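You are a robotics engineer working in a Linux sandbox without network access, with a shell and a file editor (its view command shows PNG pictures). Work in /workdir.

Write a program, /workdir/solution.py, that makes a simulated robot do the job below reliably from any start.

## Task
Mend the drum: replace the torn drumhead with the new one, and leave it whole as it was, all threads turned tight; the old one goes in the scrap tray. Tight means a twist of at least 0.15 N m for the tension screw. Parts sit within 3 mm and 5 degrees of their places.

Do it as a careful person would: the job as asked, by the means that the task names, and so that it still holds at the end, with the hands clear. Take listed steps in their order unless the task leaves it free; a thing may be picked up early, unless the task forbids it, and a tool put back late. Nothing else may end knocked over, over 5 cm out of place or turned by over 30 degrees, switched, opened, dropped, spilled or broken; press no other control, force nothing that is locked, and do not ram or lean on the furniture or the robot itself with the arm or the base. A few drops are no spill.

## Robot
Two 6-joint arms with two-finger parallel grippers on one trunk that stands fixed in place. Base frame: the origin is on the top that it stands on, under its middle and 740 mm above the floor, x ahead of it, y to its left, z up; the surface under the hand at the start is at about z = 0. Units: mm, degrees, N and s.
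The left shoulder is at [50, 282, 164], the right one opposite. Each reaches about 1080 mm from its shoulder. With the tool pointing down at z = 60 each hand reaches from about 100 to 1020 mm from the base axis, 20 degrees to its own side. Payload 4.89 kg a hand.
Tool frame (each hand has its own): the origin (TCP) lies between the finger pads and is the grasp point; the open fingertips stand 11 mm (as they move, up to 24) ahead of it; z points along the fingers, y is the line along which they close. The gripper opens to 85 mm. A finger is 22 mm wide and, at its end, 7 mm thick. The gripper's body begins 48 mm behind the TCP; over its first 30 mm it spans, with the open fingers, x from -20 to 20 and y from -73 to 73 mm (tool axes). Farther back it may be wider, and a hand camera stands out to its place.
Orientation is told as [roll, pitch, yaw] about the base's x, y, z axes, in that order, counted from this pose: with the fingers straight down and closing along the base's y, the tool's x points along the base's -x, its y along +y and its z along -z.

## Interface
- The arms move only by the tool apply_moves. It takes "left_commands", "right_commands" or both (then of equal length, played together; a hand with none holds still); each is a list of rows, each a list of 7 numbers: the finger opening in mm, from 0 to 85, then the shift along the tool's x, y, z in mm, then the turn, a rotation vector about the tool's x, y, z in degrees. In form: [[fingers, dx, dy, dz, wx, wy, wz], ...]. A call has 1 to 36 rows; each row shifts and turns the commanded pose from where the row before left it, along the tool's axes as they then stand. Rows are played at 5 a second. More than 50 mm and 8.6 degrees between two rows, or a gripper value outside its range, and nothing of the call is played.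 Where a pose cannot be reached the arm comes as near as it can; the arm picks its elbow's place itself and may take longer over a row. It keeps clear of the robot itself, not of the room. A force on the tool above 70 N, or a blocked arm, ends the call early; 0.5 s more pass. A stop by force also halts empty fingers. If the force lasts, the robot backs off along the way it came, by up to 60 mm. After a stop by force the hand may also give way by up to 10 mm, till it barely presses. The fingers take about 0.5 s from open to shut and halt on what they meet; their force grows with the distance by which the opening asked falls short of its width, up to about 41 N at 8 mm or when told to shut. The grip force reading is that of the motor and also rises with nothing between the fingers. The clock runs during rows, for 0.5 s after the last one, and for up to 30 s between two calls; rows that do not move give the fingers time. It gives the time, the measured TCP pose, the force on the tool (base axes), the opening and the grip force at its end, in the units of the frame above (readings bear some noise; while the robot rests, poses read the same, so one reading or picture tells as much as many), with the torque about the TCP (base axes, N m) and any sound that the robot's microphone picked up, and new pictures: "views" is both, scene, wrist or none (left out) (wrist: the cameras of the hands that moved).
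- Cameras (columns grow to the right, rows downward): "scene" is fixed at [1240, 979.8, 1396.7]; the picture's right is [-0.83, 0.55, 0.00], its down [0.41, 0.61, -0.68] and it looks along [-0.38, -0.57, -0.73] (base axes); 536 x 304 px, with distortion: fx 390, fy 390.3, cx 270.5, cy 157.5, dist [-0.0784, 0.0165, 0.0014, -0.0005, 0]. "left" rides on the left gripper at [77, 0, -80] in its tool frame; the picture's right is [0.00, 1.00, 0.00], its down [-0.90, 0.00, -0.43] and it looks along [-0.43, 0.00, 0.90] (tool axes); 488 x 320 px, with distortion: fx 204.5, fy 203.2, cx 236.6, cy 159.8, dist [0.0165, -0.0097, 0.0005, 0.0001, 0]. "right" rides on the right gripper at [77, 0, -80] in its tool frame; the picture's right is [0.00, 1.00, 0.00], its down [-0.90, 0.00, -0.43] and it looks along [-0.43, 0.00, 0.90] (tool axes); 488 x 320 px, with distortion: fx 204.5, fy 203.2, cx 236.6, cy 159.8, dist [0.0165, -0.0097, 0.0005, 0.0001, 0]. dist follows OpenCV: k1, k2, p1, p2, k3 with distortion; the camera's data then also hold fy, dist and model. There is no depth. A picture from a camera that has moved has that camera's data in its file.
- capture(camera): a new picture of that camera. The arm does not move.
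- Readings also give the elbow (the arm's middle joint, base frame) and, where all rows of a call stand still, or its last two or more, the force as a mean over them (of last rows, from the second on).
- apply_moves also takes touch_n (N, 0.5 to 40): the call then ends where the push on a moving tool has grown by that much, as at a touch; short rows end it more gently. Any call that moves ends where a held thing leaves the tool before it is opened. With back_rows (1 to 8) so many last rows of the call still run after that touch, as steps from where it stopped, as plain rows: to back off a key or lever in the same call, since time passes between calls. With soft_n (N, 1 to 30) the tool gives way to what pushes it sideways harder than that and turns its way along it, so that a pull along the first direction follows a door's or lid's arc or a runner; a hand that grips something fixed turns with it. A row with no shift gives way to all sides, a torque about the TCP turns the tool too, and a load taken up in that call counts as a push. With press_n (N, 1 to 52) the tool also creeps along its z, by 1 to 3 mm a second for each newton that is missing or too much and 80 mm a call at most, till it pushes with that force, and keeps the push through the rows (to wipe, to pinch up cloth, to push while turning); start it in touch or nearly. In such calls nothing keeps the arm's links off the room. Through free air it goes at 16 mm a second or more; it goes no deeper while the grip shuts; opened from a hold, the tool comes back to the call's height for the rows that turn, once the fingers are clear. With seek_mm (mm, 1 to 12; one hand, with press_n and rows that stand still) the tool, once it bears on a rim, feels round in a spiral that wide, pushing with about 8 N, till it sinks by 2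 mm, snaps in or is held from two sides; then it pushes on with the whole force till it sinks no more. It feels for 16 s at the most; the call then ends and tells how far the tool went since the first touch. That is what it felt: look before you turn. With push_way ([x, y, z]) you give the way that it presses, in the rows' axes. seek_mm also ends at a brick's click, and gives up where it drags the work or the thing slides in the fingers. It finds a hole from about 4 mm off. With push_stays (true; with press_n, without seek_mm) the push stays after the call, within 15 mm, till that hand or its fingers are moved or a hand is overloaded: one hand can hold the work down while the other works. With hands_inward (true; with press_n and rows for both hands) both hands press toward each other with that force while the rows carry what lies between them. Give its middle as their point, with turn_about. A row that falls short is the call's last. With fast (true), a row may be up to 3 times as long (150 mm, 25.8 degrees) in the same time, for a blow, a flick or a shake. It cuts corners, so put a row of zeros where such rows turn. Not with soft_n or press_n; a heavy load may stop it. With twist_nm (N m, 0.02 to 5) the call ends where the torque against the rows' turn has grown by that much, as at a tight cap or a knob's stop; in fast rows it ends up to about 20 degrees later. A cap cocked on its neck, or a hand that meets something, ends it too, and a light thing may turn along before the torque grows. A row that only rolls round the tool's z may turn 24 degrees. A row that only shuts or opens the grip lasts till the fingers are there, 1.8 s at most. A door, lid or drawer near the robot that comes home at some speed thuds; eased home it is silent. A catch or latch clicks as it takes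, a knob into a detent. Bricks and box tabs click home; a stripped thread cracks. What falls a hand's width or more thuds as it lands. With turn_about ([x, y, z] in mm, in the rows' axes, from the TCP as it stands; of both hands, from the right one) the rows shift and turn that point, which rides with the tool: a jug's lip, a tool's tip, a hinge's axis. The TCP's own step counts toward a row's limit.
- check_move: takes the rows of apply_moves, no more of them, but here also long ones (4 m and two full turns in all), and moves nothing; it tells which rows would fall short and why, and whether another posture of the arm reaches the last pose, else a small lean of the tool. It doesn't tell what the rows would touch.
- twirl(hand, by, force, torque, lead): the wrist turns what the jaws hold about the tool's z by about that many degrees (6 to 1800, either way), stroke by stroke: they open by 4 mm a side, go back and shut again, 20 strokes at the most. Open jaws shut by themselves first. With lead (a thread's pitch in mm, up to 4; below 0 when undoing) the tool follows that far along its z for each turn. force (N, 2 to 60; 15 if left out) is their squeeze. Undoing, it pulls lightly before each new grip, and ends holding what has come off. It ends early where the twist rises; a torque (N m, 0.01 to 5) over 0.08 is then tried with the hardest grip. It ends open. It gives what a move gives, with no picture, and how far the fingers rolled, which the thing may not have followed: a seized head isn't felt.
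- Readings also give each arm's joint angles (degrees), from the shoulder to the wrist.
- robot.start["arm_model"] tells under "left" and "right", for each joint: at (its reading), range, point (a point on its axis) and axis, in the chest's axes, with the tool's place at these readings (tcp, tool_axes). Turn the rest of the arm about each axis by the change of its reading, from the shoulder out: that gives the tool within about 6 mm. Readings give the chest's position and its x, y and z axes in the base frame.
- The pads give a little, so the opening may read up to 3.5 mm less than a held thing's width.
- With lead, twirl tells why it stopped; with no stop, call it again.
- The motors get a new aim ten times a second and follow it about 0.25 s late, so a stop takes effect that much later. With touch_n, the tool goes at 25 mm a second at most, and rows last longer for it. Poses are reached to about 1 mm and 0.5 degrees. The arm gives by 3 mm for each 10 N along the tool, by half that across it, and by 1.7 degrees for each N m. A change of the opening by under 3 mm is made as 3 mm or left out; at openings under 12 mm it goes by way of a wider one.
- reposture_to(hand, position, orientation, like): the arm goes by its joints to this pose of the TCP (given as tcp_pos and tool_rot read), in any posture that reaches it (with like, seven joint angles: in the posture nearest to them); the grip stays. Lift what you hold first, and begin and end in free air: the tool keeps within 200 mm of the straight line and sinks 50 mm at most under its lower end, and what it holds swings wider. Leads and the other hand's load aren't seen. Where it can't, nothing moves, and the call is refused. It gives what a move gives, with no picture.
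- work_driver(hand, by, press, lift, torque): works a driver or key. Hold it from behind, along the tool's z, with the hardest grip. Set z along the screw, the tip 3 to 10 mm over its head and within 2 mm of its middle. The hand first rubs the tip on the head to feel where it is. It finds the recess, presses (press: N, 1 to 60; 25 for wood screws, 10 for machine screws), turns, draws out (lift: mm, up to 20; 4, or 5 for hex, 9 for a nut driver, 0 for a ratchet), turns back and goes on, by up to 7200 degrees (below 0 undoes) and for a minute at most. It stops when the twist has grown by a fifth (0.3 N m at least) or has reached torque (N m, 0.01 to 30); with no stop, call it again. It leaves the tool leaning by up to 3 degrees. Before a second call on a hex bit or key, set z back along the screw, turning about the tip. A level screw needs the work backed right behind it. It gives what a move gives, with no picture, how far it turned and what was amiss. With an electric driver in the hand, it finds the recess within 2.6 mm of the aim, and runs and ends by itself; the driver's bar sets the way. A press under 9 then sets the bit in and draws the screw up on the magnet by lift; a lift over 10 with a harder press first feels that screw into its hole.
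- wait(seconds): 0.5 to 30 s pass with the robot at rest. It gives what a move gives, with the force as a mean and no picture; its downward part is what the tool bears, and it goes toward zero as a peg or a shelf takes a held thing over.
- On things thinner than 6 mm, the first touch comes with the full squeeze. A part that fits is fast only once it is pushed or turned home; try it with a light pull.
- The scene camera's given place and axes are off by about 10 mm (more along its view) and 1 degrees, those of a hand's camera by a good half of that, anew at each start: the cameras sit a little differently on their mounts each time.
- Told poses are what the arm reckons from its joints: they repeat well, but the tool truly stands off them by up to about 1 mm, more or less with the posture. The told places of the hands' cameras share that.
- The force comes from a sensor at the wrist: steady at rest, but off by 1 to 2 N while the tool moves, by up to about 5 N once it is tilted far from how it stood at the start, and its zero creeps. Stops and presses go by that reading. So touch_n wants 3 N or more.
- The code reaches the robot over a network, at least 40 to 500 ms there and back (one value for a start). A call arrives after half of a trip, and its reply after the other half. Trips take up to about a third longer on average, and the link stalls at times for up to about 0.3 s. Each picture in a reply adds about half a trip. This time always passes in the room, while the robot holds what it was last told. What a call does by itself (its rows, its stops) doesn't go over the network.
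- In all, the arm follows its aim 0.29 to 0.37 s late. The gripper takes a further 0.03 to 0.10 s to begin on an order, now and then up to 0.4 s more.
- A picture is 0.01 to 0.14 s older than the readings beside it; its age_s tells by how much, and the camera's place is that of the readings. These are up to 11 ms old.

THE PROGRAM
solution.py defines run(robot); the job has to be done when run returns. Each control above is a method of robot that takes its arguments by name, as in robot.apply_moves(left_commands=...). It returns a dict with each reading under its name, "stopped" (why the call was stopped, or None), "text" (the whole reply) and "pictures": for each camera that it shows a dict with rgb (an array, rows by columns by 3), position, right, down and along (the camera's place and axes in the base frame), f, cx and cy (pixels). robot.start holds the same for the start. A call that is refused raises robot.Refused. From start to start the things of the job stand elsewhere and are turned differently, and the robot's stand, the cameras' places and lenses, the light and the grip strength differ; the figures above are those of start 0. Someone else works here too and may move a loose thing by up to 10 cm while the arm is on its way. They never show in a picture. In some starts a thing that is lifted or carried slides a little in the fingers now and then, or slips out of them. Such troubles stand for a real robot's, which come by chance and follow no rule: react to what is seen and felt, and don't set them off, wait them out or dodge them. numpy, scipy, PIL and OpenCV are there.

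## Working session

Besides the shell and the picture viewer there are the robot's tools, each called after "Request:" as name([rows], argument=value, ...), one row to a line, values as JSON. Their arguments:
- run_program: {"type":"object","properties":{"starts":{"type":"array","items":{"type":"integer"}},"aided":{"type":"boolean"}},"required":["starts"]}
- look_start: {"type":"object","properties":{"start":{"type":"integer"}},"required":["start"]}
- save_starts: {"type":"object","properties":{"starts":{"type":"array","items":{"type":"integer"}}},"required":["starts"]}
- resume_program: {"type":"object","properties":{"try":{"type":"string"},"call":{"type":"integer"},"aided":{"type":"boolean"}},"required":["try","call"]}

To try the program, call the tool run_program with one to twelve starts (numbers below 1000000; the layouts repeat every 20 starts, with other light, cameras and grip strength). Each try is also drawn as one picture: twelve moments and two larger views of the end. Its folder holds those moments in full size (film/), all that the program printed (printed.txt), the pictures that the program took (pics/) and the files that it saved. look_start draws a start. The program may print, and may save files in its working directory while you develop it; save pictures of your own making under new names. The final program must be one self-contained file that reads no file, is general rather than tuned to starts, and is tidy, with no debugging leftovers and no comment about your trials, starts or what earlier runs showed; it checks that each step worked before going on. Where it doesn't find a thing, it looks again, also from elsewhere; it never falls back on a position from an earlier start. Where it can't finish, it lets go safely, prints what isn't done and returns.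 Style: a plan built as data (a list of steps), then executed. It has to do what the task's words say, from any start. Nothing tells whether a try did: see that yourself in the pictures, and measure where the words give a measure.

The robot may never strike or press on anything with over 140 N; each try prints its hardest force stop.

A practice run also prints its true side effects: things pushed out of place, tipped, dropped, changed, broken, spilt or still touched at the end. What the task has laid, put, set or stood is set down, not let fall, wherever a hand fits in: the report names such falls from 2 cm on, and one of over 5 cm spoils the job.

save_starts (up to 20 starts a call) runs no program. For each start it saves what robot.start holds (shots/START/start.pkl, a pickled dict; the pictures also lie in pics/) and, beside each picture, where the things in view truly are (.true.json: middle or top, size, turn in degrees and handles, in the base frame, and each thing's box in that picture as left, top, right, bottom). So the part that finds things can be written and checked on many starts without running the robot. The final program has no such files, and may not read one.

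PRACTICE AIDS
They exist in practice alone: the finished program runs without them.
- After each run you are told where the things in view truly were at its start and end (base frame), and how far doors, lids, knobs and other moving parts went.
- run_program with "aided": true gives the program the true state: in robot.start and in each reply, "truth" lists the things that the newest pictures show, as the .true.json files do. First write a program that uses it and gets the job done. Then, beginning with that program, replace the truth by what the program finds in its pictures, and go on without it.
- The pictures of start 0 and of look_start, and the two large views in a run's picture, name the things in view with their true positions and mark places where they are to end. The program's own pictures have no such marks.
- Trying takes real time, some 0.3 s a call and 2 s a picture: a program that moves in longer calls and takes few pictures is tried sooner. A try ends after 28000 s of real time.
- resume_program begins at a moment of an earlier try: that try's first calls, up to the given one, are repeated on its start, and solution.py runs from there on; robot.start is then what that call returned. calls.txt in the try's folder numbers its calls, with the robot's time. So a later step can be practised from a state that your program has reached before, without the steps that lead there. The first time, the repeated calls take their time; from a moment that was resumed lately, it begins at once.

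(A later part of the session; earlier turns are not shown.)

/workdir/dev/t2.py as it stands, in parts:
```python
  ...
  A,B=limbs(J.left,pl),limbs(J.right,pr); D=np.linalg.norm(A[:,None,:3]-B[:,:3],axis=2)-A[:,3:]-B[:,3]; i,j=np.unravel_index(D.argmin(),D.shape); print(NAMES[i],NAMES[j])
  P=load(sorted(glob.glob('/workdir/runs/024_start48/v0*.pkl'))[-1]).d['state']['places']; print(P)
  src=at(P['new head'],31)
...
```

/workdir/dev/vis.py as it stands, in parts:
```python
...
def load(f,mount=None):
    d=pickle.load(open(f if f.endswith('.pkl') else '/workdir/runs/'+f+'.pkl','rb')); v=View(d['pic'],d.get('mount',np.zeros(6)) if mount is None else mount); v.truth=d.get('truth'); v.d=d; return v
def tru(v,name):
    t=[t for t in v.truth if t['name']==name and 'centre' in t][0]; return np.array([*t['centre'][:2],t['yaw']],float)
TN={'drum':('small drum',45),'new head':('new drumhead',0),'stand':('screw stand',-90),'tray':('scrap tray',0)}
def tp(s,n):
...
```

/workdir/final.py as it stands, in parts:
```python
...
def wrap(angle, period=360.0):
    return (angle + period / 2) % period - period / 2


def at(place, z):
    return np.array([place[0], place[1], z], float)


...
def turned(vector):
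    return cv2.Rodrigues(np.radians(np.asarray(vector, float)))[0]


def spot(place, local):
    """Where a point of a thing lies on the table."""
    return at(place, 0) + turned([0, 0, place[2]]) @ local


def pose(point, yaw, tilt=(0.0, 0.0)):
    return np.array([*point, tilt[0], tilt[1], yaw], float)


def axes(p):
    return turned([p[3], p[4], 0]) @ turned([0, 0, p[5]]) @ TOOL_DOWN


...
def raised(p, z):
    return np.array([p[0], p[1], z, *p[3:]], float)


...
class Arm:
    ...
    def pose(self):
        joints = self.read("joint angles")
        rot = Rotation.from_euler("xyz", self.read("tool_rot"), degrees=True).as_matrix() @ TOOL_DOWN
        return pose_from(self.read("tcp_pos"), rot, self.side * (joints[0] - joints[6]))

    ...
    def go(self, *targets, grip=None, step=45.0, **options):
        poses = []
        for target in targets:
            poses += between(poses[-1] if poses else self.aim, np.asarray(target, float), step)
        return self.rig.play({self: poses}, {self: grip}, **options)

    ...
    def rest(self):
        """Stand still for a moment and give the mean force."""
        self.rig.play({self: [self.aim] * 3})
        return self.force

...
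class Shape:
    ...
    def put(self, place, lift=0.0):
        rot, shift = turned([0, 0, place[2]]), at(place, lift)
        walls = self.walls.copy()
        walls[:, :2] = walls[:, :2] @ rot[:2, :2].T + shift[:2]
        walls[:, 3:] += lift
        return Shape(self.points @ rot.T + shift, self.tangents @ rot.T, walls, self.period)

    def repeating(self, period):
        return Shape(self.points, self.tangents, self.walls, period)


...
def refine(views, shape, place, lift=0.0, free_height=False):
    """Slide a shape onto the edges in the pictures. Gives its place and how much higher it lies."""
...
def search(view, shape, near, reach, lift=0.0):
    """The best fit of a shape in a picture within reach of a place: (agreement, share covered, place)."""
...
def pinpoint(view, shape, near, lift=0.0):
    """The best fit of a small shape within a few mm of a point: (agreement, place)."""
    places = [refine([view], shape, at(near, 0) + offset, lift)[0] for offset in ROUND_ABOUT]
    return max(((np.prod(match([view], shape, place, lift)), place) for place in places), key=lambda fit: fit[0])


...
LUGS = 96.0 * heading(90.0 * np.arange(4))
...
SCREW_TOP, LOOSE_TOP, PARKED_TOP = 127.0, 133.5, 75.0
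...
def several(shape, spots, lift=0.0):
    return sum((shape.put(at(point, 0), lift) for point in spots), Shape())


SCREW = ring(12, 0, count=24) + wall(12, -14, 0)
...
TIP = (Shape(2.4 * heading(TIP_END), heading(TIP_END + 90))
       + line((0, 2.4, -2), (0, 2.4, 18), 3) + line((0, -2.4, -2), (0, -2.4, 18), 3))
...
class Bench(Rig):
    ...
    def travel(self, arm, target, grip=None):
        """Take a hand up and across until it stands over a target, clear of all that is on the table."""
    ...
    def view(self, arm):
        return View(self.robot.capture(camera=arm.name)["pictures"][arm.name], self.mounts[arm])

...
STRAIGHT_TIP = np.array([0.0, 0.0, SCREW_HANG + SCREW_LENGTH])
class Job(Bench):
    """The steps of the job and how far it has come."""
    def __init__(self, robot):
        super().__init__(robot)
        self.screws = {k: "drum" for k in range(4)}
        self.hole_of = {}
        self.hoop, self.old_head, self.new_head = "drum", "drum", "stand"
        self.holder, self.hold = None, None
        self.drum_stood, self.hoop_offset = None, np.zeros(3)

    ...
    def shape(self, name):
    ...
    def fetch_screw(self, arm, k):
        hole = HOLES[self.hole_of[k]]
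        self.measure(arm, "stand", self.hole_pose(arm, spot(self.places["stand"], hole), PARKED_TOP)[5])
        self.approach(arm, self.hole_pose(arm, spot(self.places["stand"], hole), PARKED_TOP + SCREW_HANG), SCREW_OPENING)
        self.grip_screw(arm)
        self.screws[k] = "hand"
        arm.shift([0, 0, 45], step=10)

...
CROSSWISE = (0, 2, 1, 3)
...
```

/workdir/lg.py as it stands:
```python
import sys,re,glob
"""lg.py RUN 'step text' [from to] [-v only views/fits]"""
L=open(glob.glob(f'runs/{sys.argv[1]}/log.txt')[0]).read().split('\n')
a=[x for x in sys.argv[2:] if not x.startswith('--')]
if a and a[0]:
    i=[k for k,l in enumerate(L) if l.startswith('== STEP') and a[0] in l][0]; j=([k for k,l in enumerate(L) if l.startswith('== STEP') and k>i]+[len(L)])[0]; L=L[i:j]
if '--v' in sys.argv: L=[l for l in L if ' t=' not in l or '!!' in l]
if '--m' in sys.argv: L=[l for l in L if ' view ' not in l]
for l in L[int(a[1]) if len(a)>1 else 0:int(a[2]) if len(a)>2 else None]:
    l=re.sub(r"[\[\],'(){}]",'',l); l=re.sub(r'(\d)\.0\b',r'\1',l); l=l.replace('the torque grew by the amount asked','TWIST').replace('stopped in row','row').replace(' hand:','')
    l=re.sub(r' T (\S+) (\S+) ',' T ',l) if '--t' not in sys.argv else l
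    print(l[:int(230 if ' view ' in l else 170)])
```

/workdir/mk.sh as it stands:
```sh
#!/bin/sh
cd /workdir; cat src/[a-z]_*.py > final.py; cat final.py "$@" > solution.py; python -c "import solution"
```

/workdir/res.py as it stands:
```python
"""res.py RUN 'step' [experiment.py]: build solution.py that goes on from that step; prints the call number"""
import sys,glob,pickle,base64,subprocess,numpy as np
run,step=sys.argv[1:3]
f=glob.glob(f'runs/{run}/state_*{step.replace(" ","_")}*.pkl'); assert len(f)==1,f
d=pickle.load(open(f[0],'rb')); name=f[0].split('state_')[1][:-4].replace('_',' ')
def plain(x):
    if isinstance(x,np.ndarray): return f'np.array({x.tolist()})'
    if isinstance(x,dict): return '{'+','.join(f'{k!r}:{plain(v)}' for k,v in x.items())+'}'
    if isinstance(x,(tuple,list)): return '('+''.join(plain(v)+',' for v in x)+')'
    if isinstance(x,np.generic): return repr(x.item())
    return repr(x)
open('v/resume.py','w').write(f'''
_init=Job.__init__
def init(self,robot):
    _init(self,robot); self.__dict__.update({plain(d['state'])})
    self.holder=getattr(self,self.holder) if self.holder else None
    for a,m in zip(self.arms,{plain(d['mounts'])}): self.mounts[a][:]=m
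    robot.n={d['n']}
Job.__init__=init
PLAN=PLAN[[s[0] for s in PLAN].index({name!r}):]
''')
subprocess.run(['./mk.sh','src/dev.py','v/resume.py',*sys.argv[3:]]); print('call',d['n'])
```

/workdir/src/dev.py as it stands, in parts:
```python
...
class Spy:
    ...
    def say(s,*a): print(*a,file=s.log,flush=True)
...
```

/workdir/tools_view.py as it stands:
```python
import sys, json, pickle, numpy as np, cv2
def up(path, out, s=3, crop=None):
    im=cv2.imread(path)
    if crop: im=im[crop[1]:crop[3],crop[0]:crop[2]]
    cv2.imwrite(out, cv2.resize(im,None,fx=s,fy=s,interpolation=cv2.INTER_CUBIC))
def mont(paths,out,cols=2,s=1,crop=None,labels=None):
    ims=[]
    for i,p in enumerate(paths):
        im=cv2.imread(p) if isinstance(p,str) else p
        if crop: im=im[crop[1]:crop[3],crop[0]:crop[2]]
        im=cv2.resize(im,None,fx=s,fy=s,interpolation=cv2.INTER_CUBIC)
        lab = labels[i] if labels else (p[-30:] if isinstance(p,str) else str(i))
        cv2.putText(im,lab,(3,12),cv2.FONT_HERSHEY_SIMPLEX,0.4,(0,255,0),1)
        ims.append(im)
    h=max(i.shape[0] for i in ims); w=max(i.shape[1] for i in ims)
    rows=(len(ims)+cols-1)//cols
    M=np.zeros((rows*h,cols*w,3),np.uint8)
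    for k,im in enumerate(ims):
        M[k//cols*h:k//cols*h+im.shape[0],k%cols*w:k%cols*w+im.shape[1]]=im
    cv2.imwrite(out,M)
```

```bash
cd /workdir; python lg.py 024_start34 'put in screw 3' | cut -c1-200 | sed -n 60,140p; for s in 30 32 33 35 36 37 38 39 47; do echo "== $s"; grep -B1 -A2 "press_n" runs/024_start$s/log.txt | grep -E "TOUCH|press_n" | awk '{printf "%s %s | ", $6, ($0~/press_n/?"P":"T")} END {print ""}'; grep "pin 25" runs/024_start$s/log.txt | awk '{printf "%s;", $0} END {print ""}'; done
```

```text
#425 t=974.2 l 449.3 -92.8 152 -0.1 0.2 119 F 1.5 -1.9 -0.5 T -0.05 o 23.9 40.3 
#426 t=975.2 l 448.7 -93.8 152.2 -0.6 0.1 119.1 F 4.3 0.5 -0.5 T -0.06 o 23.9 39.2 
#427 t=976.3 l 448.2 -94.2 152.3 -0.3 0.3 119.3 F 6.2 0.7 -0.6 T -0.06 o 23.9 39.4 
#428 t=977.3 l 447 -94.2 152.3 0 -0.1 119 F 7 1.5 -0.3 T -0.03 o 23.9 40 
#429 t=978.6 l 447.2 -94.3 151.8 0.5 -0.3 119 F 2.5 0.7 -0.7 T -0.02 o 23.9 39.7 touch_n: 3.5 row 4 left TOUCH
#430 t=981 l 443.6 -95.5 148.7 -0.2 -0.1 59.1 F 5 0.3 0.9 T -0.04 o 23.9 39.4 press_n: 4
#431 t=982.6 l 443.3 -96 150.8 -0.1 -0.1 59.3 F 3.67 0.72 -0.39 T -0.05 o 23.9 39.7 
#432 t=984.3 l 443 -95.5 151.5 0 -0.1 59.2 F 3.29 0.46 -0.68 T -0.05 o 23.9 39.5 
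#433 t=986.7 l 445.9 -94.6 153 -0.2 0.1 119.1 F 5.5 0.3 -0.8 T -0.05 o 23.9 40 
#434 t=987.7 l 446.3 -96.4 154.7 0.2 -0.2 119 F 2.1 1.2 -0.8 T -0.06 o 23.9 39.6 
#435 t=988.7 l 447.3 -97 154.7 0.7 -0.5 118.7 F -1.4 0.7 0.2 T -0.05 o 23.9 39.9 
#436 t=989.7 l 447.9 -96.2 155.3 0.1 -0.1 119.3 F -0.8 0.3 0.2 T -0.03 o 23.9 40 
#437 t=992.7 l 447.8 -96.1 139.8 0 -0.1 119.3 F -1.2 1.1 0.9 T -0.02 o 23.9 39.8 touch_n: 3.5
#438 t=995.1 l 445.4 -97.1 136.1 -0.4 0 59.5 F 1.1 1.4 3.2 T -0.03 o 23.9 39.6 press_n: 4
#439 t=996.8 l 445.3 -97.2 137.5 -0.4 0 59.4 F -0.61 0.56 0.43 T -0.04 o 23.9 40.7 
#440 t=998.4 l 445.3 -97.2 138.8 -0.4 0 59.4 F -0.82 0.36 0.17 T -0.05 o 23.9 39.5 
#441 t=1000.8 l 448.3 -96.9 140.9 0.1 -0.1 118.9 F -1.4 0.3 -0.2 T -0.02 o 23.9 39.7 
#442 t=1001.8 l 449.4 -96.7 141.3 0.4 -0.2 118.9 F -3.3 -0.5 -0.6 T -0.03 o 23.9 39.9 
#443 t=1002.8 l 449.7 -96.7 141.6 0.2 0 119.4 F -5.4 -0.4 -1 T -0.03 o 23.9 40 
#444 t=1003.8 l 450.1 -96.6 142.6 0.2 -0.4 118.9 F -6.8 -0.5 -1.1 T -0.03 o 23.9 40.1 
#445 t=1005.3 l 450.3 -96.6 141.4 0.2 -0.4 118.9 F -1.3 -0.4 0.6 T -0.03 o 23.9 39.9 touch_n: 3.5 row 2 left TOUCH
#446 t=1007.7 l 448.8 -96.5 136.9 -0.5 -0.2 59.2 F -0.6 0.4 0.5 T -0.03 o 23.9 40 press_n: 4
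#447 t=1009.3 l 448.2 -96.7 139.8 -0.5 -0.1 59.2 F -1.68 0.5 -0.64 T -0.03 o 23.9 39.7 
#448 t=1011.7 l 450.6 -96.7 141.6 0.3 -0.3 119 F -6.4 -1 0.7 T -0.04 o 23.9 40 
#449 t=1012.7 l 451.3 -95.7 141.5 0.6 -0.1 119.2 F -9.2 -1.8 1.7 T -0.02 o 23.9 39.7 
#450 t=1013.8 l 453.4 -93.9 141.4 0.1 0.2 119.4 F -8.4 -0.4 -0.2 T -0.02 o 23.9 39.7 
#451 t=1014.8 l 453.6 -94.3 141.4 -0.3 0.1 119.1 F -8.3 -0.7 -0.4 T -0.01 o 23.9 39.9 
#452 t=1016.3 l 454 -94.5 141.3 -0.5 0 119.3 F -4.8 -0.2 1.7 T -0.02 o 23.9 39.9 touch_n: 3.5 row 2 left TOUCH
#453 t=1018.7 l 452.4 -94.9 138.4 0.2 0.4 58.7 F -7.8 -0.1 0.8 T -0.02 o 23.9 40 press_n: 4
#454 t=1020.4 l 452.5 -94.7 140.5 0.2 0.4 58.9 F -7.11 -0.24 -0.95 T -0.01 o 23.9 39.6 
#455 t=1022 l 452.9 -94.9 141.3 0.2 0.4 58.9 F -8.11 -0.38 -1.23 T -0.02 o 23.9 40 
#456 t=1024.4 l 454.3 -94.3 143.5 -0.3 0.1 119.1 F -6.1 -0.1 -0.7 T -0.03 o 23.9 40 
#457 t=1025.4 l 454 -92.2 144.9 -0.5 0.2 119.2 F -4.5 -0.8 -0.6 T -0.04 o 23.9 39.8 
#458 t=1026.4 l 454.2 -92.3 145.2 -0.4 0.1 119 F -0.7 0.1 -0.1 T -0.02 o 23.9 39.9 
#459 t=1027.4 l 453 -92.3 144.8 0.2 -0.3 119 F 0.1 0.1 0.5 T -0.04 o 23.9 39.9 
#460 t=1029 l 453.1 -92.2 139.6 0.3 -0.3 119 F -0.5 0.6 1 T -0.05 o 23.9 39.9 touch_n: 3.5
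#461 t=1031.5 l 450.7 -92.8 136.3 0.1 0.2 58.8 F -0.9 0.9 3 T 0 o 23.9 40 press_n: 4
#462 t=1033.1 l 450.6 -92.6 138.2 0.1 0.3 58.8 F -0.98 0.35 -0.07 T -0.02 o 23.9 39.6 
#463 t=1034.7 l 450.8 -92.9 139.1 0.1 0.3 58.8 F -0.92 0.18 -0.18 T -0.03 o 23.9 40.2 
#464 t=1037.1 l 452.7 -92.2 141 -0.1 -0.1 119.1 F -1 0.3 -0.3 T -0.02 o 23.9 39 
#465 t=1038.1 l 451.4 -90.8 141.8 -0.1 -0.1 119.1 F -0.6 0.3 0 T -0.01 o 23.9 39.8 
#466 t=1039.1 l 450.8 -90.1 142.8 -0.1 0 119.1 F -0.5 -0.2 -0.5 T -0.03 o 23.9 39.8 
#467 t=1040.5 l 450.8 -90.2 140.4 -0.1 -0.1 119.1 F -1.2 0.6 -0.2 T -0.02 o 23.9 39.7 touch_n: 3.5
#468 t=1043 l 448.8 -91.2 136.3 0.2 0.1 59.2 F -0.4 1.8 3.5 T 0 o 23.9 39.9 press_n: 4
#469 t=1044.6 l 448.3 -91.2 137.4 0.2 0.1 59.2 F -0.73 0.21 -0.21 T -0.04 o 23.9 39.6 
#470 t=1046.2 l 448.5 -91.1 138.7 0.2 0.2 59.2 F -0.91 0.26 0.08 T -0.04 o 23.9 39.7 
#471 t=1047.8 l 448.5 -91.3 140.2 0.2 0.2 59.2 F -0.75 0.15 0.19 T -0.03 o 23.9 39.8 
#472 t=1050.2 l 450.5 -90.6 142 -0.1 0.1 119 F -0.2 0.9 -0.2 T -0.03 o 23.9 39.8 
#473 t=1051.2 l 449.9 -90.2 143.6 -0.5 0.4 119 F 4 -0.3 -1.4 T -0.04 o 23.9 40.2 
#474 t=1052.2 l 449 -89.6 143.7 -0.3 0 119.4 F 6 0 -1.1 T -0.06 o 23.9 40.1 
#475 t=1053.2 l 448.9 -90.6 143.7 0 0 118.9 F 6.5 1 -1.1 T -0.02 o 23.9 39.3 
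#476 t=1054.7 l 447.6 -90.4 142.3 -0.3 0.2 118.9 F 1.8 0.4 -1.2 T -0.04 o 23.9 39.3 touch_n: 3.5 row 3 left TOUCH
#477 t=1057.1 l 446.1 -91.7 140.1 0.1 0 59.5 F 7.1 1 3 T 0 o 23.9 39.9 press_n: 4
#478 t=1058.7 l 445.7 -91.7 141 0.2 0 59.5 F 5.29 1.12 -1.02 T -0.02 o 23.9 39.6 
#479 t=1060.3 l 445.4 -91.8 141.9 0.2 0 59.5 F 5.71 0.95 -1.17 T -0.02 o 23.9 39.8 
#480 t=1061.9 l 445.8 -92.1 143.4 0.2 0 59.5 F 5.35 1.16 -0.92 T -0.03 o 23.9 39.7 
#481 t=1064.3 l 448.1 -91.1 145.7 0.4 0.1 118.7 F 4.9 1.1 -0.7 T -0.07 o 23.9 39.7 
#482 t=1065.3 l 446.7 -91.6 146.9 -0.2 0 119.2 F 6.7 1 -0.7 T -0.07 o 23.9 39.2 
#483 t=1066.3 l 445.5 -92.3 147.7 -0.1 0 119.3 F 5.8 0.4 -0.9 T -0.06 o 23.9 40.4 
#484 t=1068.7 l 444.9 -91.4 141.7 0.1 0.1 119.3 F 3.5 0.9 -0.1 T -0.04 o 23.9 40.1 touch_n: 3.5 row 6 left TOUCH
#485 t=1071.1 l 442.5 -92.4 139 0.2 -0.2 58.9 F 5.9 0.6 1.6 T -0.02 o 23.9 40 press_n: 4
#486 t=1072.7 l 442.6 -93.2 140.5 0.2 -0.2 58.9 F 5.89 1.13 -1.06 T -0.05 o 23.9 39.7 
#487 t=1074.3 l 442.5 -92.9 141.2 0.4 -0.1 58.9 F 4.75 1.16 -0.88 T -0.05 o 23.9 39.7 
#488 t=1075.9 l 442.5 -93.2 142.9 0.3 -0.2 58.9 F 5.87 1.42 -1.08 T -0.03 o 23.9 40.1 
#489 t=1078.3 l 445.3 -92.1 145 0.2 0 118.7 F 5.3 0.8 -1.2 T -0.08 o 23.9 40.3 
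#490 t=1079.3 l 445 -93.6 146.5 -0.3 -0.1 119.2 F 6 1 -1.4 T -0.07 o 23.9 40 
#491 t=1080.3 l 444 -94.9 146.3 0.2 -0.1 119.3 F 5.2 1.3 -1.3 T -0.07 o 23.9 39.7 
#492 t=1081.4 l 444.1 -94.6 145.7 0.3 0.2 118.8 F 3.3 1 -0.9 T -0.05 o 23.9 39.9 
#493 t=1083.2 l 444 -94.5 140.7 0.4 0.1 118.8 F 2 1.6 2.2 T -0.03 o 23.9 39.6 touch_n: 3.5
#494 t=1085.6 l 442 -95.3 138 0.1 0.2 59 F 4.1 1.2 2.3 T -0.02 o 23.9 39.8 press_n: 4
#495 t=1087.2 l 441.3 -95 139.3 0.3 0.2 58.8 F 3.63 1.05 -0.34 T -0.02 o 23.9 39.6 
#496 t=1088.8 l 441.4 -95.7 139.8 0.4 0.2 58.7 F 2.66 1.27 -0.24 T -0.02 o 23.9 39.5 
#497 t=1090.4 l 440.8 -95.4 141.5 0.3 0.2 58.7 F 3.28 1.14 -0.66 T -0.03 o 23.9 39.8 
#498 t=1092.8 l 444.1 -94.8 143.5 -0.2 0 118.9 F 4.2 0.8 -1.2 T -0.06 o 23.9 39.2 
#499 t=1093.9 l 444.8 -97.2 145.1 0.3 -0.1 119.4 F 2.1 0.8 -0.5 T -0.06 o 23.9 39.9 
#500 t=1094.9 l 444.7 -96.6 144.9 0.4 0.1 119.1 F 1.7 0.6 -0.9 T -0.02 o 23.9 40.2 
#501 t=1095.9 l 445.3 -97.4 146.3 -0.2 0 119.1 F -1.4 0.5 -0.4 T -0.01 o 23.9 39.2 
#502 t=1097.5 l 444.8 -97.2 139.8 -0.2 -0.1 119.1 F -1.3 1 0.2 T -0.03 o 23.9 39.8 touch_n: 3.5
#503 t=1099.9 l 442.7 -98 136.1 -0.4 -0.3 58.6 F 0.3 1.9 3.1 T 0.01 o 23.9 39.3 press_n: 4
#504 t=1101.5 l 442.8 -98.4 138 -0.2 -0.1 58.8 F -0.68 0.9 0.05 T -0.03 o 23.9 39.5 
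#505 t=1103.2 l 442.9 -98.4 138.7 -0.2 -0.1 58.8 F -0.89 0.72 -0.27 T -0.02 o 23.9 39.8 
== 30
142.2] T | 142.0] P | 149.2] T | 142.8] P | 147.8] T | 147.7] P | 147.8] T | 147.7] P | 148.7] T | 147.8] P | 147.5] T | 147.0] P | 141.5] T | 141.6] P | 143.9] T | 142.2] P | 145.3] T | 142.7] P | 
   pin 25 0.96 [572.0, -62.2] off [-1.2, -0.3];   pin 25 0.97 [574.3, -62.7] off [-0.5, -3.1];   pin 25 0.97 [575.4, -67.2] off [0.1, -2.6];   pin 25 0.97 [577.0, -66.2] off [1.1, -1.8];
== 32
142.3] T | 141.9] P | 142.8] T | 142.5] P | 146.2] T | 144.1] P | 144.6] T | 140.2] P | 
   pin 25 0.94 [470.3, -110.0] off [-0.5, -0.5];   pin 25 0.96 [471.1, -111.2] off [-0.0, -1.0];   pin 25 0.96 [474.1, -110.9] off [1.3, -0.2];   pin 25 0.96 [474.8, -110.6] off [2.8, -1.3];
== 33
141.6] T | 141.4] P | 142.0] T | 141.8] P | 146.3] T | 144.7] P | 142.4] T | 142.2] P | 142.5] T | 142.4] P | 
   pin 25 0.92 [591.7, -133.6] off [-0.8, -0.1];   pin 25 0.98 [590.9, -134.7] off [-1.3, -1.1];   pin 25 0.98 [594.9, -134.5] off [0.6, -2.4];   pin 25 0.98 [594.2, -132.3] off [1.1, -2.0];
== 35
147.6] T | 143.6] P | 143.5] T | 142.7] P | 142.5] T | 142.5] P | 141.9] T | 141.7] P | 143.3] T | 143.1] P | 
   pin 25 0.95 [495.0, -127.5] off [-1.7, -1.8];   pin 25 0.91 [494.3, -125.0] off [-1.4, 0.2];   pin 25 0.88 [500.2, -123.5] off [0.0, -0.6];   pin 25 0.95 [500.1, -123.6] off [0.9, -1.4];
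== 36
145.5] T | 145.3] P | 141.2] T | 141.1] P | 142.5] T | 142.4] P | 144.7] T | 142.7] P | 143.0] T | 142.6] P | 
   pin 25 0.97 [509.0, -75.3] off [-1.7, 1.1];   pin 25 0.98 [509.9, -78.1] off [-0.1, -1.2];   pin 25 0.96 [515.2, -78.1] off [1.2, -1.7];   pin 25 0.96 [516.4, -77.3] off [1.8, 0.0];
== 37
146.7] T | 141.9] P | 144.8] T | 142.6] P | 144.4] T | 141.6] P | 147.6] T | 146.3] P | 
   pin 25 0.65 [504.7, -88.2] off [-1.8, -1.8];   pin 25 0.81 [505.2, -86.8] off [-0.8, 0.1];   pin 25 0.74 [507.3, -85.1] off [-0.7, -0.6];   pin 25 0.66 [505.9, -86.2] off [-0.0, -2.1];
== 38
144.5] T | 140.9] P | 142.1] T | 141.6] P | 142.2] T | 141.9] P | 145.1] T | 142.9] P | 
   pin 25 0.96 [559.2, -123.0] off [-2.0, -0.5];   pin 25 0.97 [558.6, -124.2] off [-0.9, -1.0];   pin 25 0.98 [563.0, -117.3] off [-0.6, -0.9];   pin 25 0.98 [561.3, -115.5] off [0.8, -1.2];
== 39
146.3] T | 142.5] P | 135.7] P | 135.9] P | 135.8] P | 135.9] P | 136.0] P | 135.9] P | 136.1] P | 135.8] P | 135.9] P | 135.8] P | 135.8] P | 135.7] P | 135.4] P | 136.0] P | 136.0] P | 135.8] P | 135.9] P | 136.0] P | 135.7] P | 135.9] P | 136.0] P | 135.9] P | 135.9] P | 135.9] P | 136.0] P | 135.9] P | 135.7] P | 136.0] P | 135.8] P | 135.6] P | 135.8] P | 135.8] P | 135.8] P | 135.5] P | 
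   pin 25 0.95 [583.6, -111.1] off [0.4, -1.8];   pin 25 -0.0 [585.9, -112.2] off [2.9, -2.3];   pin 25 -0.01 [584.5, -106.1] off [1.1, 3.0];   pin 25 0.01 [581.0, -83.7] off [7.2, -2.1];
== 47
142.5] T | 142.3] P | 136.1] P | 136.2] P | 136.1] P | 136.3] P | 136.1] P | 136.1] P | 136.1] P | 136.1] P | 136.3] P | 136.2] P | 136.2] P | 136.1] P | 136.3] P | 136.1] P | 135.7] P | 135.9] P | 136.3] P | 136.2] P | 136.4] P | 136.2] P | 136.4] P | 136.1] P | 136.2] P | 136.0] P | 136.1] P | 135.9] P | 136.0] P | 136.3] P | 136.1] P | 135.8] P | 134.1] P | 134.7] P | 136.0] P | 136.3] P | 
   pin 25 0.96 [615.6, -125.6] off [-1.9, 0.7];   pin 25 0.02 [613.6, -128.2] off [-3.4, -1.2];   pin 25 0.04 [619.0, -120.8] off [2.2, 3.9];   pin 25 0.05 [602.5, -101.2] off [-2.9, -4.3];
```

```bash
cd /workdir/dev; cat > t11.py <<'E'
from vis import *
J=Job(Rb)
rows=[]
for s in (30,32,33,34,35,36,37,38,39,47):
  run=f'/workdir/runs/024_start{s}'
  vs=[load(f) for f in sorted(glob.glob(run+'/v0*.pkl'))]
  for k in CROSSWISE:
    sf=f'{run}/state_put_in_screw_{k+1}.pkl'
    if not glob.glob(sf): continue
    st=pickle.load(open(sf,'rb'))['state']
    V=[v for v in vs if v.d['step']==f'put in screw {k+1}' and v.d['state']['screws'][k]=='hand']
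    if len(V)<2: continue
    v,w=V[:2]; now=v.d['pose']
    straight=now[:3]+axes(now)@STRAIGHT_TIP
    ag,seen=pinpoint(v,TIP.put([0,0,now[5]]),straight,straight[2]); tip=(at(seen,straight[2])-now[:3])@axes(now)
    cs=[]
    for u in (v,w):
      n=u.d['pose']; c=[t for t in u.truth if 'screw' in t['name'] and 'stand' not in t['name'] and t.get('centre',[0,0,0])[2]>150]
      if c: cs.append((np.array(c[0]['centre'],float)-n[:3])@axes(n)); tilt=c[0]['tilt']
    J.__dict__.update(w.d['state']); J.hoop_offset=st['hoop_offset']
    fit=search(w,J.shape('drum'),J.places['drum'],150)[2]
    shell=fit+J.hoop_offset; lugs=[l for n,l in enumerate(LUGS) if J.screws[n]=='drum']
    if len(lugs)>1: shell=refine([w],several(SCREW,lugs,SCREW_TOP).repeating(90),shell)[0]
    td=tru(w,'small drum'); td[2]=fit[2]+wrap(td[2]+45-fit[2],90)
    th=[t for t in w.truth if 'hoop' in t['name']][0]; th=np.array([*th['centre'][:2],fit[2]+wrap(th['yaw']+45-fit[2],90)])
    e=spot(shell,LUGS[k])-spot(td,LUGS[k]); eh=spot(fit,LUGS[k])-spot(th,LUGS[k]); R=turned([0,0,fit[2]+90*k])
    print(s,k,'tip',tip[:2],'true c',np.mean(cs,0),tilt,'| lug err rad/tan',(e@R)[:2],'ear err',(eh@R)[:2],'ear-lug',((spot(th,LUGS[k])-spot(td,LUGS[k]))@R)[:2],'base',e[:2],'hoopoff',J.hoop_offset)
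    rows.append([*tip[:2],*np.mean(cs,0),*e[:2],*eh[:2]])
r=np.array(rows); print(r.mean(0),r.std(0)); print(np.polyfit(r[:,0],r[:,2],1),np.polyfit(r[:,1],r[:,3],1))
E
python t11.py
```

```text
30 0 tip [-0.43 -1.21] true c [-0.26 -0.11 42.5 ] 0 | lug err rad/tan [-1.84 -0.  ] ear err [-1.59 -0.15] ear-lug [-1.68  0.61] base [-1.56  0.98] hoopoff [ 1.46 -0.38 -0.55]
30 2 tip [-3.18 -0.25] true c [-0.5  -0.12 43.3 ] 2 | lug err rad/tan [-1.35 -0.1 ] ear err [-0.2  -0.09] ear-lug [0.29 1.38] base [ 1.18 -0.65] hoopoff [ 1.46 -0.38 -0.55]
30 1 tip [-2.61  0.31] true c [ 0.31  0.17 42.35] 2 | lug err rad/tan [-0.73  1.18] ear err [-1.02  0.76] ear-lug [0.84 0.54] base [-1.38  0.02] hoopoff [ 1.46 -0.38 -0.55]
30 3 tip [-1.65  1.27] true c [ 0.67  0.87 43.15] 2 | lug err rad/tan [ 0.91 -0.74] ear err [ 0.7  -0.07] ear-lug [-0.26 -1.39] base [-1.13 -0.33] hoopoff [ 1.46 -0.38 -0.55]
32 0 tip [-0.51 -0.52] true c [-0.34 -0.14 42.5 ] 2 | lug err rad/tan [-0.31  0.65] ear err [-0.2   0.09] ear-lug [0.2 1.4] base [0.14 0.71] hoopoff [-0.54 -0.2  -0.21]
32 2 tip [-1.01 -0.03] true c [-0.54  0.49 43.1 ] 0 | lug err rad/tan [ 0.25 -0.37] ear err [0.74 0.09] ear-lug [-0.8 -0.6] base [0.02 0.45] hoopoff [-0.54 -0.2  -0.21]
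32 1 tip [-0.27  1.33] true c [-0.27  1.02 43.75] 0 | lug err rad/tan [0.24 0.3 ] ear err [0.01 0.25] ear-lug [ 0.61 -0.79] base [-0.09  0.37] hoopoff [-0.54 -0.2  -0.21]
32 3 tip [-1.4   2.72] true c [-0.19  1.49 41.5 ] 2 | lug err rad/tan [-0.54 -1.22] ear err [-0.17 -0.97] ear-lug [-0.8  -0.61] base [-0.64  1.17] hoopoff [-0.54 -0.2  -0.21]
33 0 tip [ 0.1  -0.81] true c [-0.35 -0.76 42.75] 2 | lug err rad/tan [-0.3   1.06] ear err [0.01 0.58] ear-lug [-0.79  1.07] base [0.41 1.03] hoopoff [ 0.43 -0.23 -0.39]
33 2 tip [-0.82 -1.49] true c [ 0.06 -1.45 42.  ] 2 | lug err rad/tan [-0.07 -1.75] ear err [-0.2  -0.21] ear-lug [ 0.61 -0.79] base [1.13 1.34] hoopoff [ 0.43 -0.23 -0.39]
33 1 tip [-2.51  0.17] true c [-1.36 -0.47 42.89] 2 | lug err rad/tan [0.3  0.69] ear err [0.78 0.84] ear-lug [0. 0.] base [-0.35  0.67] hoopoff [ 0.43 -0.23 -0.39]
33 3 tip [-2.16  0.71] true c [-1.35 -0.23 42.35] 1 | lug err rad/tan [-1.34  0.3 ] ear err [-0.45  0.75] ear-lug [-1.41  0.13] base [1.09 0.84] hoopoff [ 0.43 -0.23 -0.39]
34 0 tip [-1.9  -1.34] true c [-0.25 -0.92 43.1 ] 2 | lug err rad/tan [ 0.54 -0.62] ear err [ 0.05 -0.3 ] ear-lug [ 0.99 -0.14] base [ 0.62 -0.54] hoopoff [-0.52  0.1  -0.21]
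34 2 tip [-2.41  0.78] true c [ 0.29  0.14 42.05] 2 | lug err rad/tan [-0.61  2.01] ear err [-0.34  0.43] ear-lug [-0.77  2.1 ] base [ 0.83 -1.93] hoopoff [-0.52  0.1  -0.21]
35 0 tip [-1.83 -1.71] true c [ 0.2  -0.55 42.95] 2 | lug err rad/tan [-1.46 -0.76] ear err [-0.8  -0.31] ear-lug [-1.39  1.45] base [-0.74 -1.47] hoopoff [ 0.77  0.19 -0.96]
35 2 tip [ 0.22 -1.35] true c [-1.11  0.25 42.5 ] 1 | lug err rad/tan [-1.18 -0.84] ear err [ 0.66 -1.47] ear-lug [-1.08  1.96] base [0.5  1.36] hoopoff [ 0.77  0.19 -0.96]
35 1 tip [-0.62  0.05] true c [-0.71  1.   42.15] 1 | lug err rad/tan [1.09 0.74] ear err [2.09 0.43] ear-lug [-0.55 -0.84] base [-1.21  0.51] hoopoff [ 0.77  0.19 -0.96]
35 3 tip [-1.4   0.92] true c [ 0.65  0.92 43.25] 1 | lug err rad/tan [ 0.02 -0.08] ear err [-0.14 -1.26] ear-lug [0.01 1.68] base [-0.06 -0.06] hoopoff [ 0.77  0.19 -0.96]
36 0 tip [ 1.05 -1.7 ] true c [ 0.27 -0.5  43.  ] 2 | lug err rad/tan [-1.62 -1.6 ] ear err [-1.24 -0.56] ear-lug [-0.81 -0.59] base [-2.25 -0.34] hoopoff [ 0.32 -0.3  -0.23]
36 2 tip [-1.19 -0.03] true c [-0.85  0.72 42.65] 0 | lug err rad/tan [ 0.19 -0.71] ear err [ 0.62 -0.37] ear-lug [0. 0.] base [0.27 0.68] hoopoff [ 0.32 -0.3  -0.23]
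36 1 tip [-1.72  1.28] true c [-0.68  0.91 43.25] 2 | lug err rad/tan [-0.84 -1.14] ear err [0.04 0.97] ear-lug [-0.8  -2.27] base [ 0.41 -1.35] hoopoff [ 0.32 -0.3  -0.23]
36 3 tip [0.05 1.78] true c [ 0.09  1.18 43.05] 1 | lug err rad/tan [-0.18 -0.35] ear err [0.29 1.67] ear-lug [-0.8  -2.28] base [-0.17  0.35] hoopoff [ 0.32 -0.3  -0.23]
37 0 tip [-2.15 -1.39] true c [-0.75 -1.46 42.9 ] 2 | lug err rad/tan [ 0.09 -0.75] ear err [ 0.26 -0.8 ] ear-lug [ 0.49 -1.33] base [ 0.39 -0.64] hoopoff [-0.88  0.32  0.43]
37 2 tip [-0.09 -0.79] true c [ 0.41 -0.72 43.1 ] 1 | lug err rad/tan [-0.41  1.72] ear err [-0.58  0.33] ear-lug [-0.48  1.33] base [ 1.09 -1.38] hoopoff [-0.88  0.32  0.43]
37 1 tip [-0.7  -0.54] true c [ 0.3  -0.49 42.45] 1 | lug err rad/tan [-0.57 -0.24] ear err [ 0.18 -0.9 ] ear-lug [0. 0.] base [ 0.46 -0.42] hoopoff [-0.88  0.32  0.43]
37 3 tip [-2.01  0.45] true c [-0.48  0.18 42.75] 1 | lug err rad/tan [0.73 1.17] ear err [-0.29  1.4 ] ear-lug [ 0.91 -0.41] base [ 1.37 -0.18] hoopoff [-0.88  0.32  0.43]
38 0 tip [ 0.16 -2.07] true c [-0.47 -1.49 42.3 ] 2 | lug err rad/tan [-0.24 -0.37] ear err [ 0.5  -0.09] ear-lug [-0.35  0.94] base [-0.35 -0.26] hoopoff [-1.05 -1.71  0.45]
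38 2 tip [-0.62 -1.13] true c [-0.69 -0.48 42.4 ] 1 | lug err rad/tan [ 0.26 -0.16] ear err [ 0.51 -1.58] ear-lug [-0.49 -1.32] base [-0.17  0.25] hoopoff [-1.05 -1.71  0.45]
38 1 tip [-0.64 -0.88] true c [-1.23 -0.91 42.6 ] 1 | lug err rad/tan [ 0.17 -0.22] ear err [0.51 0.09] ear-lug [0. 0.] base [0.27 0.06] hoopoff [-1.05 -1.71  0.45]
38 3 tip [-1.35  0.35] true c [-1.57 -0.18 42.99] 1 | lug err rad/tan [-1.57 -0.4 ] ear err [-0.99  0.42] ear-lug [-0.4  -0.76] base [0.25 1.6 ] hoopoff [-1.05 -1.71  0.45]
39 0 tip [-1.79  0.43] true c [-0.55  1.16 42.5 ] 1 | lug err rad/tan [-1.12 -2.43] ear err [-1.35 -0.75] ear-lug [-0.29 -1.39] base [-2.27 -1.42] hoopoff [ 0.45 -0.26 -0.19]
39 2 tip [-2.23  2.95] true c nan 1 | lug err rad/tan [1.33 2.18] ear err [1.57 1.15] ear-lug [0.28 1.39] base [-2.32 -1.08] hoopoff [ 0.45 -0.26 -0.19]
numpy/_core/fromnumeric.py:3860: RuntimeWarning: Mean of empty slice.
  return _methods._mean(a, axis=axis, dtype=dtype,
numpy/_core/_methods.py:144: RuntimeWarning: invalid value encountered in scalar divide
  ret = ret.dtype.type(ret / rcount)
Traceback (most recent call last):
  File "/workdir/dev/t11.py", line 28, in <module>
    rows.append([*tip[:2],*np.mean(cs,0),*e[:2],*eh[:2]])
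                ^^^^^^^^^^^^^^^^^^^^^^^^^^^^^^^^^^^^^^^^
TypeError: Value after * must be an iterable, not numpy.float64
```

```bash
cd /workdir; for s in 39 47; do python lg.py 024_start$s 'put in screw 3' | cut -c1-260 | head -11; done; ls runs/024_start34 | grep -v pkl; cat runs/024_start34/printed.txt
```

```text
== STEP put in screw 3 call 402 
#403 t=952.9 l 525.4 35.7 228.5 0.1 -0.2 -91.6 F 0.6 0.3 -1.2 T 0.02 o 37.8 0 
#404 view v0404l drum 586 -94 50 101 0 new 585 -95 92 96 0 hoop 585 -95 102 101 0 crew 455 73 41 -45 2 crew 599 68 41 -83 1 crew 665 -148 94 -1 0 crew 503 71 41 -45 1 tor 451 259 14 101 0 tand 527 70 23 88 0 tray 454 258 14 95 0
   fit 150 0.72 1 525.1 70.6 -1.6 was 526 70.6 -1.6
#405 t=955 l 454.8 72.4 229.1 0.2 -0.3 -91.5 F 0.8 0.6 -1.1 T 0 o 37.8 0.1 
#406 t=961.8 l 454.9 72.5 83.3 -0.2 0.3 -91.6 F 0.1 -0.6 -0.3 T 0.02 o 37.8 0 touch_n: 5
#407 t=962.9 l 454.8 72.7 84.3 0 -0.2 -91.6 F 0.5 0 -0.8 T 0.02 o 37.8 0.1 
#408 t=964.4 l 454.8 72.7 84.4 0 -0.2 -91.6 F 0.1 0.25 -0.76 T 0.02 o 24.6 38.2 
#409 t=966.1 l 454.8 73 129.1 0.1 -0.2 -91.6 F 0.3 0.6 -0.9 T 0.01 o 0 30.1  !! row 5 left the held thing left the tool
#410 t=968.6 l 583.1 -109.9 229.3 -0.1 0 -91.6 F 0.5 0.5 -0.4 T 0.03 o 0 29.6 
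#411 view v0411l drum 586 -94 50 101 0 new 585 -95 92 96 0 hoop 585 -95 102 101 0 crew 456 72 41 -48 1 crew 599 68 41 -82 2 crew 665 -148 94 -1 0 crew 503 71 41 -47 1 tor 451 259 14 101 0 tand 527 70 23 88 0 tray 454 258 14 95 0
== STEP put in screw 3 call 392 
#393 t=907.5 l 473.7 -18.4 228.7 0.2 -0.3 -72.2 F 0.2 0.8 -0.4 T 0.03 o 38.5 0 
#394 view v0394l drum 612 -110 50 86 0 new 613 -110 92 117 0 hoop 613 -110 102 86 0 crew 488 22 41 -32 2 crew 442 8 41 -26 2 crew 533 37 41 -30 1 crew 685 -48 94 -5 0 tor 456 231 14 86 0 tand 465 15 23 108 0 tray 457 230 14 96 0
   fit 150 0.84 1 464.5 15.1 17.6 was 463.4 14.8 17.7
#395 t=909.3 l 442.3 8.4 229.7 -0.3 -0.1 -72.3 F 0.1 0.1 -0.2 T 0.03 o 38.5 0 
#396 t=916 l 441.8 8.3 83.3 0.1 0.1 -72.3 F 0.5 0.6 -0.2 T 0.04 o 38.5 0 touch_n: 5
#397 t=917 l 442.8 8.6 84.4 0.1 0.1 -72.9 F 0.7 0.9 0.1 T 0.03 o 38.5 0 
#398 t=918 l 442.5 7.4 83.5 0.1 0.1 -72.3 F -0.1 0.6 -0.7 T 0.03 o 38.5 0.1 
#399 t=919 l 441.6 8.4 83.9 -0.3 -0.4 -72.4 F 0.4 0.7 -0.7 T 0.04 o 38.5 0 
#400 t=920.4 l 441.5 8.3 84.5 -0.3 -0.3 -72.3 F -0.47 0.08 0.38 T 0.04 o 24.1 41.1 
#401 t=922.1 l 442.1 8.3 128.7 -0.3 -0.3 -72.3 F -0.2 1 0.1 T 0.03 o 0 33.4  !! row 5 left the held thing left the tool
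calls.txt
film
film.png
log.txt
pics
printed.txt
solution.py
put in screw 3: the screw does not find its thread
put in screw 3: the screw does not find its thread
put in screw 3: the screw is not between the fingers
Not done: put in screw 3; put in screw 2; put in screw 4; tighten screw 1; tighten screw 3; tighten screw 2; tighten screw 4; slide the drum back; clear the hands
time 1423.6 calls 702 cpu 44Traceback (most recent call last):
  File "/workdir/lg.py", line 12, in <module>
    print(l[:int(230 if ' view ' in l else 170)])
    ~~~~~^^^^^^^^^^^^^^^^^^^^^^^^^^^^^^^^^^^^^^^^
BrokenPipeError: [Errno 32] Broken pipe
Traceback (most recent call last):
  File "/workdir/lg.py", line 12, in <module>
    print(l[:int(230 if ' view ' in l else 170)])
    ~~~~~^^^^^^^^^^^^^^^^^^^^^^^^^^^^^^^^^^^^^^^^
BrokenPipeError: [Errno 32] Broken pipe
```

```bash
cd /workdir; ls runs/024_start34/v0*.pkl | tail -5; ls runs/022_start0/v0*.pkl | tail -8; ls runs/024_start34/film; cat tools_view.py
```

```text
runs/024_start34/v0379l.pkl
runs/024_start34/v0535l.pkl
runs/024_start34/v0537l.pkl
runs/024_start34/v0674l.pkl
runs/024_start34/v0676l.pkl
runs/022_start0/v0447l.pkl
runs/022_start0/v0468l.pkl
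runs/022_start0/v0471l.pkl
runs/022_start0/v0498l.pkl
runs/022_start0/v0501l.pkl
runs/022_start0/v0509l.pkl
runs/022_start0/v0528l.pkl
runs/022_start0/v0535l.pkl
00_0s.png
01_38s.png
02_100s.png
03_143s.png
04_213s.png
05_334s.png
06_462s.png
07_725s.png
08_852s.png
09_998s.png
10_1227s.png
11_1424s.png
import sys, json, pickle, numpy as np, cv2
def up(path, out, s=3, crop=None):
    im=cv2.imread(path)
    if crop: im=im[crop[1]:crop[3],crop[0]:crop[2]]
    cv2.imwrite(out, cv2.resize(im,None,fx=s,fy=s,interpolation=cv2.INTER_CUBIC))
def mont(paths,out,cols=2,s=1,crop=None,labels=None):
    ims=[]
    for i,p in enumerate(paths):
        im=cv2.imread(p) if isinstance(p,str) else p
        if crop: im=im[crop[1]:crop[3],crop[0]:crop[2]]
        im=cv2.resize(im,None,fx=s,fy=s,interpolation=cv2.INTER_CUBIC)
        lab = labels[i] if labels else (p[-30:] if isinstance(p,str) else str(i))
        cv2.putText(im,lab,(3,12),cv2.FONT_HERSHEY_SIMPLEX,0.4,(0,255,0),1)
        ims.append(im)
    h=max(i.shape[0] for i in ims); w=max(i.shape[1] for i in ims)
    rows=(len(ims)+cols-1)//cols
    M=np.zeros((rows*h,cols*w,3),np.uint8)
    for k,im in enumerate(ims):
        M[k//cols*h:k//cols*h+im.shape[0],k%cols*w:k%cols*w+im.shape[1]]=im
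    cv2.imwrite(out,M)
```

```bash
cd /workdir; cat > v/exp_drop.py <<'E'

def drop_all(job):
    P=job.places; S=job.robot
    spots=[at(P['drum'],230)+[20,10,0], at((P['drum']+P['stand'])/2,230)+[-90,0,0], at(P['tray'],230), at(P['stand'],180)+[30,-20,0]]
    for k,p in enumerate(spots):
        arm=job.left; job.holder=arm
        job.fetch_screw(arm,k)
        job.travel(arm,arm.fit(pose(p,arm.aim[5])))
        if p[2]<200: arm.go(raised(arm.aim,p[2]))
        arm.go(arm.aim,arm.aim,arm.aim,arm.aim,grip=40); job.screws[k]='lost'
        S.say('dropped',k,p,S.last['text'][-300:].replace('\n',' | '))
        arm.rest(); job.view(arm)
    for y in (300,100,-100):
        for x in (380,560):
            job.travel(job.left,job.left.fit(pose([x,y,330],-90)),85); job.view(job.left)
PLAN=[('drop',drop_all)]
E
python res.py 024_start30 'put in screw 1' v/exp_drop.py
```

```text
call 299
```

Request:
resume_program(try="024_start30", call=299, aided=true)

```text
start 30: the program ran to its end; ended at 848 s after 59 calls; force stops 0; side effects: none; picture: runs/025_start30/film.png
truly, at the start (base frame, mm): small drum middle [581.0, -45.0, 50.0], turned 101.0 degrees; new drumhead middle [402.0, -285.0, 40.0], turned 90.0 degrees; drum hoop middle [581.0, -45.0, 102.0], turned 101.0 degrees; tension screw middle [501.0, 9.0, 94.0], turned 101.0 degrees; tension screw middle [527.0, -124.0, 94.0], turned 101.0 degrees; tension screw middle [661.0, -98.0, 94.0], turned 101.0 degrees; tension screw middle [634.0, 35.0, 94.0], turned 101.0 degrees; torn drumhead middle [581.0, -45.0, 92.0], turned 101.0 degrees; scrap tray top [463.0, 348.0, 5.0], turned 99.0 degrees; drumhead stand middle [402.0, -285.0, 24.0], turned 90.0 degrees; screw stand middle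 [570.0, 166.0, 23.0], turned 85.0 degrees; scrap tray middle [463.0, 348.0, 14.0], turned 99.0 degrees
truly, at the end (base frame, mm): small drum middle [578.0, -47.0, 50.0], turned 102.0 degrees; new drumhead middle [577.0, -47.0, 92.0], turned 90.0 degrees; drum hoop middle [576.0, -47.0, 102.0], turned 103.0 degrees; tension screw middle [387.0, 255.0, 26.0], turned 143.0 degrees; tension screw middle [640.0, 158.0, 41.0], turned -28.0 degrees; tension screw middle [578.0, -13.0, 110.0], turned -127.0 degrees; tension screw middle [479.0, 75.0, 9.0], turned 5.0 degrees; torn drumhead middle [467.0, 348.0, 14.0], turned 103.0 degrees; scrap tray top [462.0, 347.0, 5.0], turned 99.0 degrees; drumhead stand middle [403.0, -285.0, 24.0], turned 90.0 degrees; screw stand middle [569.0, 165.0, 23.0], turned 85.0 degrees; drum leaflet middle [210.0, -23.0, 133.0], turned 92.0 degrees
The drum is mended.
time 847.9 calls 358 cpu 2
```

```bash
cd /workdir/dev; cat > t12.py <<'E'
from vis import *
fs=sorted(glob.glob(f'/workdir/runs/{sys.argv[1]}/v0*.pkl'))[-6:]
mont([load(f).picture['rgb'][:200,:,::-1].copy() for f in fs],'/workdir/v/a.png',2,1.6,labels=[f[-10:] for f in fs])
for t in load(fs[2]).truth:
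    if 'tension' in t['name']: print(t)
E
python t12.py 025_start30; grep dropped ../runs/025_start30/log.txt | cut -c1-400
```

```text
{'name': 'tension screw', 'centre': [387.0, 255.0, 26.0], 'size': [25.0, 25.0, 67.0], 'yaw': 143.0, 'tilt': 107, 'foot_top_z': [2.0, 51.0]}
{'name': 'tension screw', 'centre': [640.0, 158.0, 41.0], 'size': [25.0, 25.0, 67.0], 'yaw': -28.0, 'tilt': 2, 'foot_top_z': [7.0, 75.0]}
{'name': 'tension screw', 'centre': [578.0, -13.0, 110.0], 'size': [25.0, 25.0, 67.0], 'yaw': -127.0, 'tilt': 79, 'foot_top_z': [87.0, 133.0]}
{'name': 'tension screw', 'centre': [479.0, 75.0, 9.0], 'size': [25.0, 25.0, 67.0], 'yaw': 5.0, 'tilt': 79, 'foot_top_z': [-15.0, 32.0]}
dropped 0 [594.42632703 -36.15375668 230.        ] opening: 24.8 | right_grasp_force: 0.0 | right_joint angles: [-0.5, -27.9, 0.0, 102.8, 74.9, 90.0, -0.5] | right_elbow: [-139.0, -411.0, 540.1] | left joints allow a turn about the tool's z of: [110.0, -240.0] | chest position: [-0.0, 0.1, 163.9] | chest axes: [[1.0, 0.0, 0.0], [0.0, 1.0, 0.0], [0.0, 0.0, 1.0]]
dropped 1 [481.20665202  59.17453171 230.        ] 8 | right_grasp_force: 0.0 | right_joint angles: [-0.5, -27.9, 0.0, 102.8, 74.9, 90.0, -0.5] | right_elbow: [-138.9, -411.1, 540.0] | left joints allow a turn about the tool's z of: [100.0, -240.0] | chest position: [-0.0, 0.1, 163.9] | chest axes: [[1.0, 0.0, 0.0], [0.0, 1.0, 0.0], [0.0, 0.0, 1.0]] | heard: thud
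dropped 2 [464.51900508 348.40683254 230.        ] .8 | right_grasp_force: 0.1 | right_joint angles: [-0.5, -27.9, 0.0, 102.8, 74.9, 90.0, -0.5] | right_elbow: [-138.9, -411.1, 540.0] | left joints allow a turn about the tool's z of: [70.0, -270.0] | chest position: [-0.0, 0.1, 163.9] | chest axes: [[1.0, 0.0, 0.0], [0.0, 1.0, 0.0], [0.0, 0.0, 1.0]] | heard: thud
dropped 3 [597.98697701 144.5028201  180.        ] _opening: 24.8 | right_grasp_force: 0.0 | right_joint angles: [-0.5, -27.9, 0.0, 102.8, 74.9, 90.0, -0.5] | right_elbow: [-138.9, -411.0, 540.1] | left joints allow a turn about the tool's z of: [90.0, -250.0] | chest position: [-0.0, 0.1, 163.9] | chest axes: [[1.0, 0.0, 0.0], [0.0, 1.0, 0.0], [0.0, 0.0, 1.0]]
```

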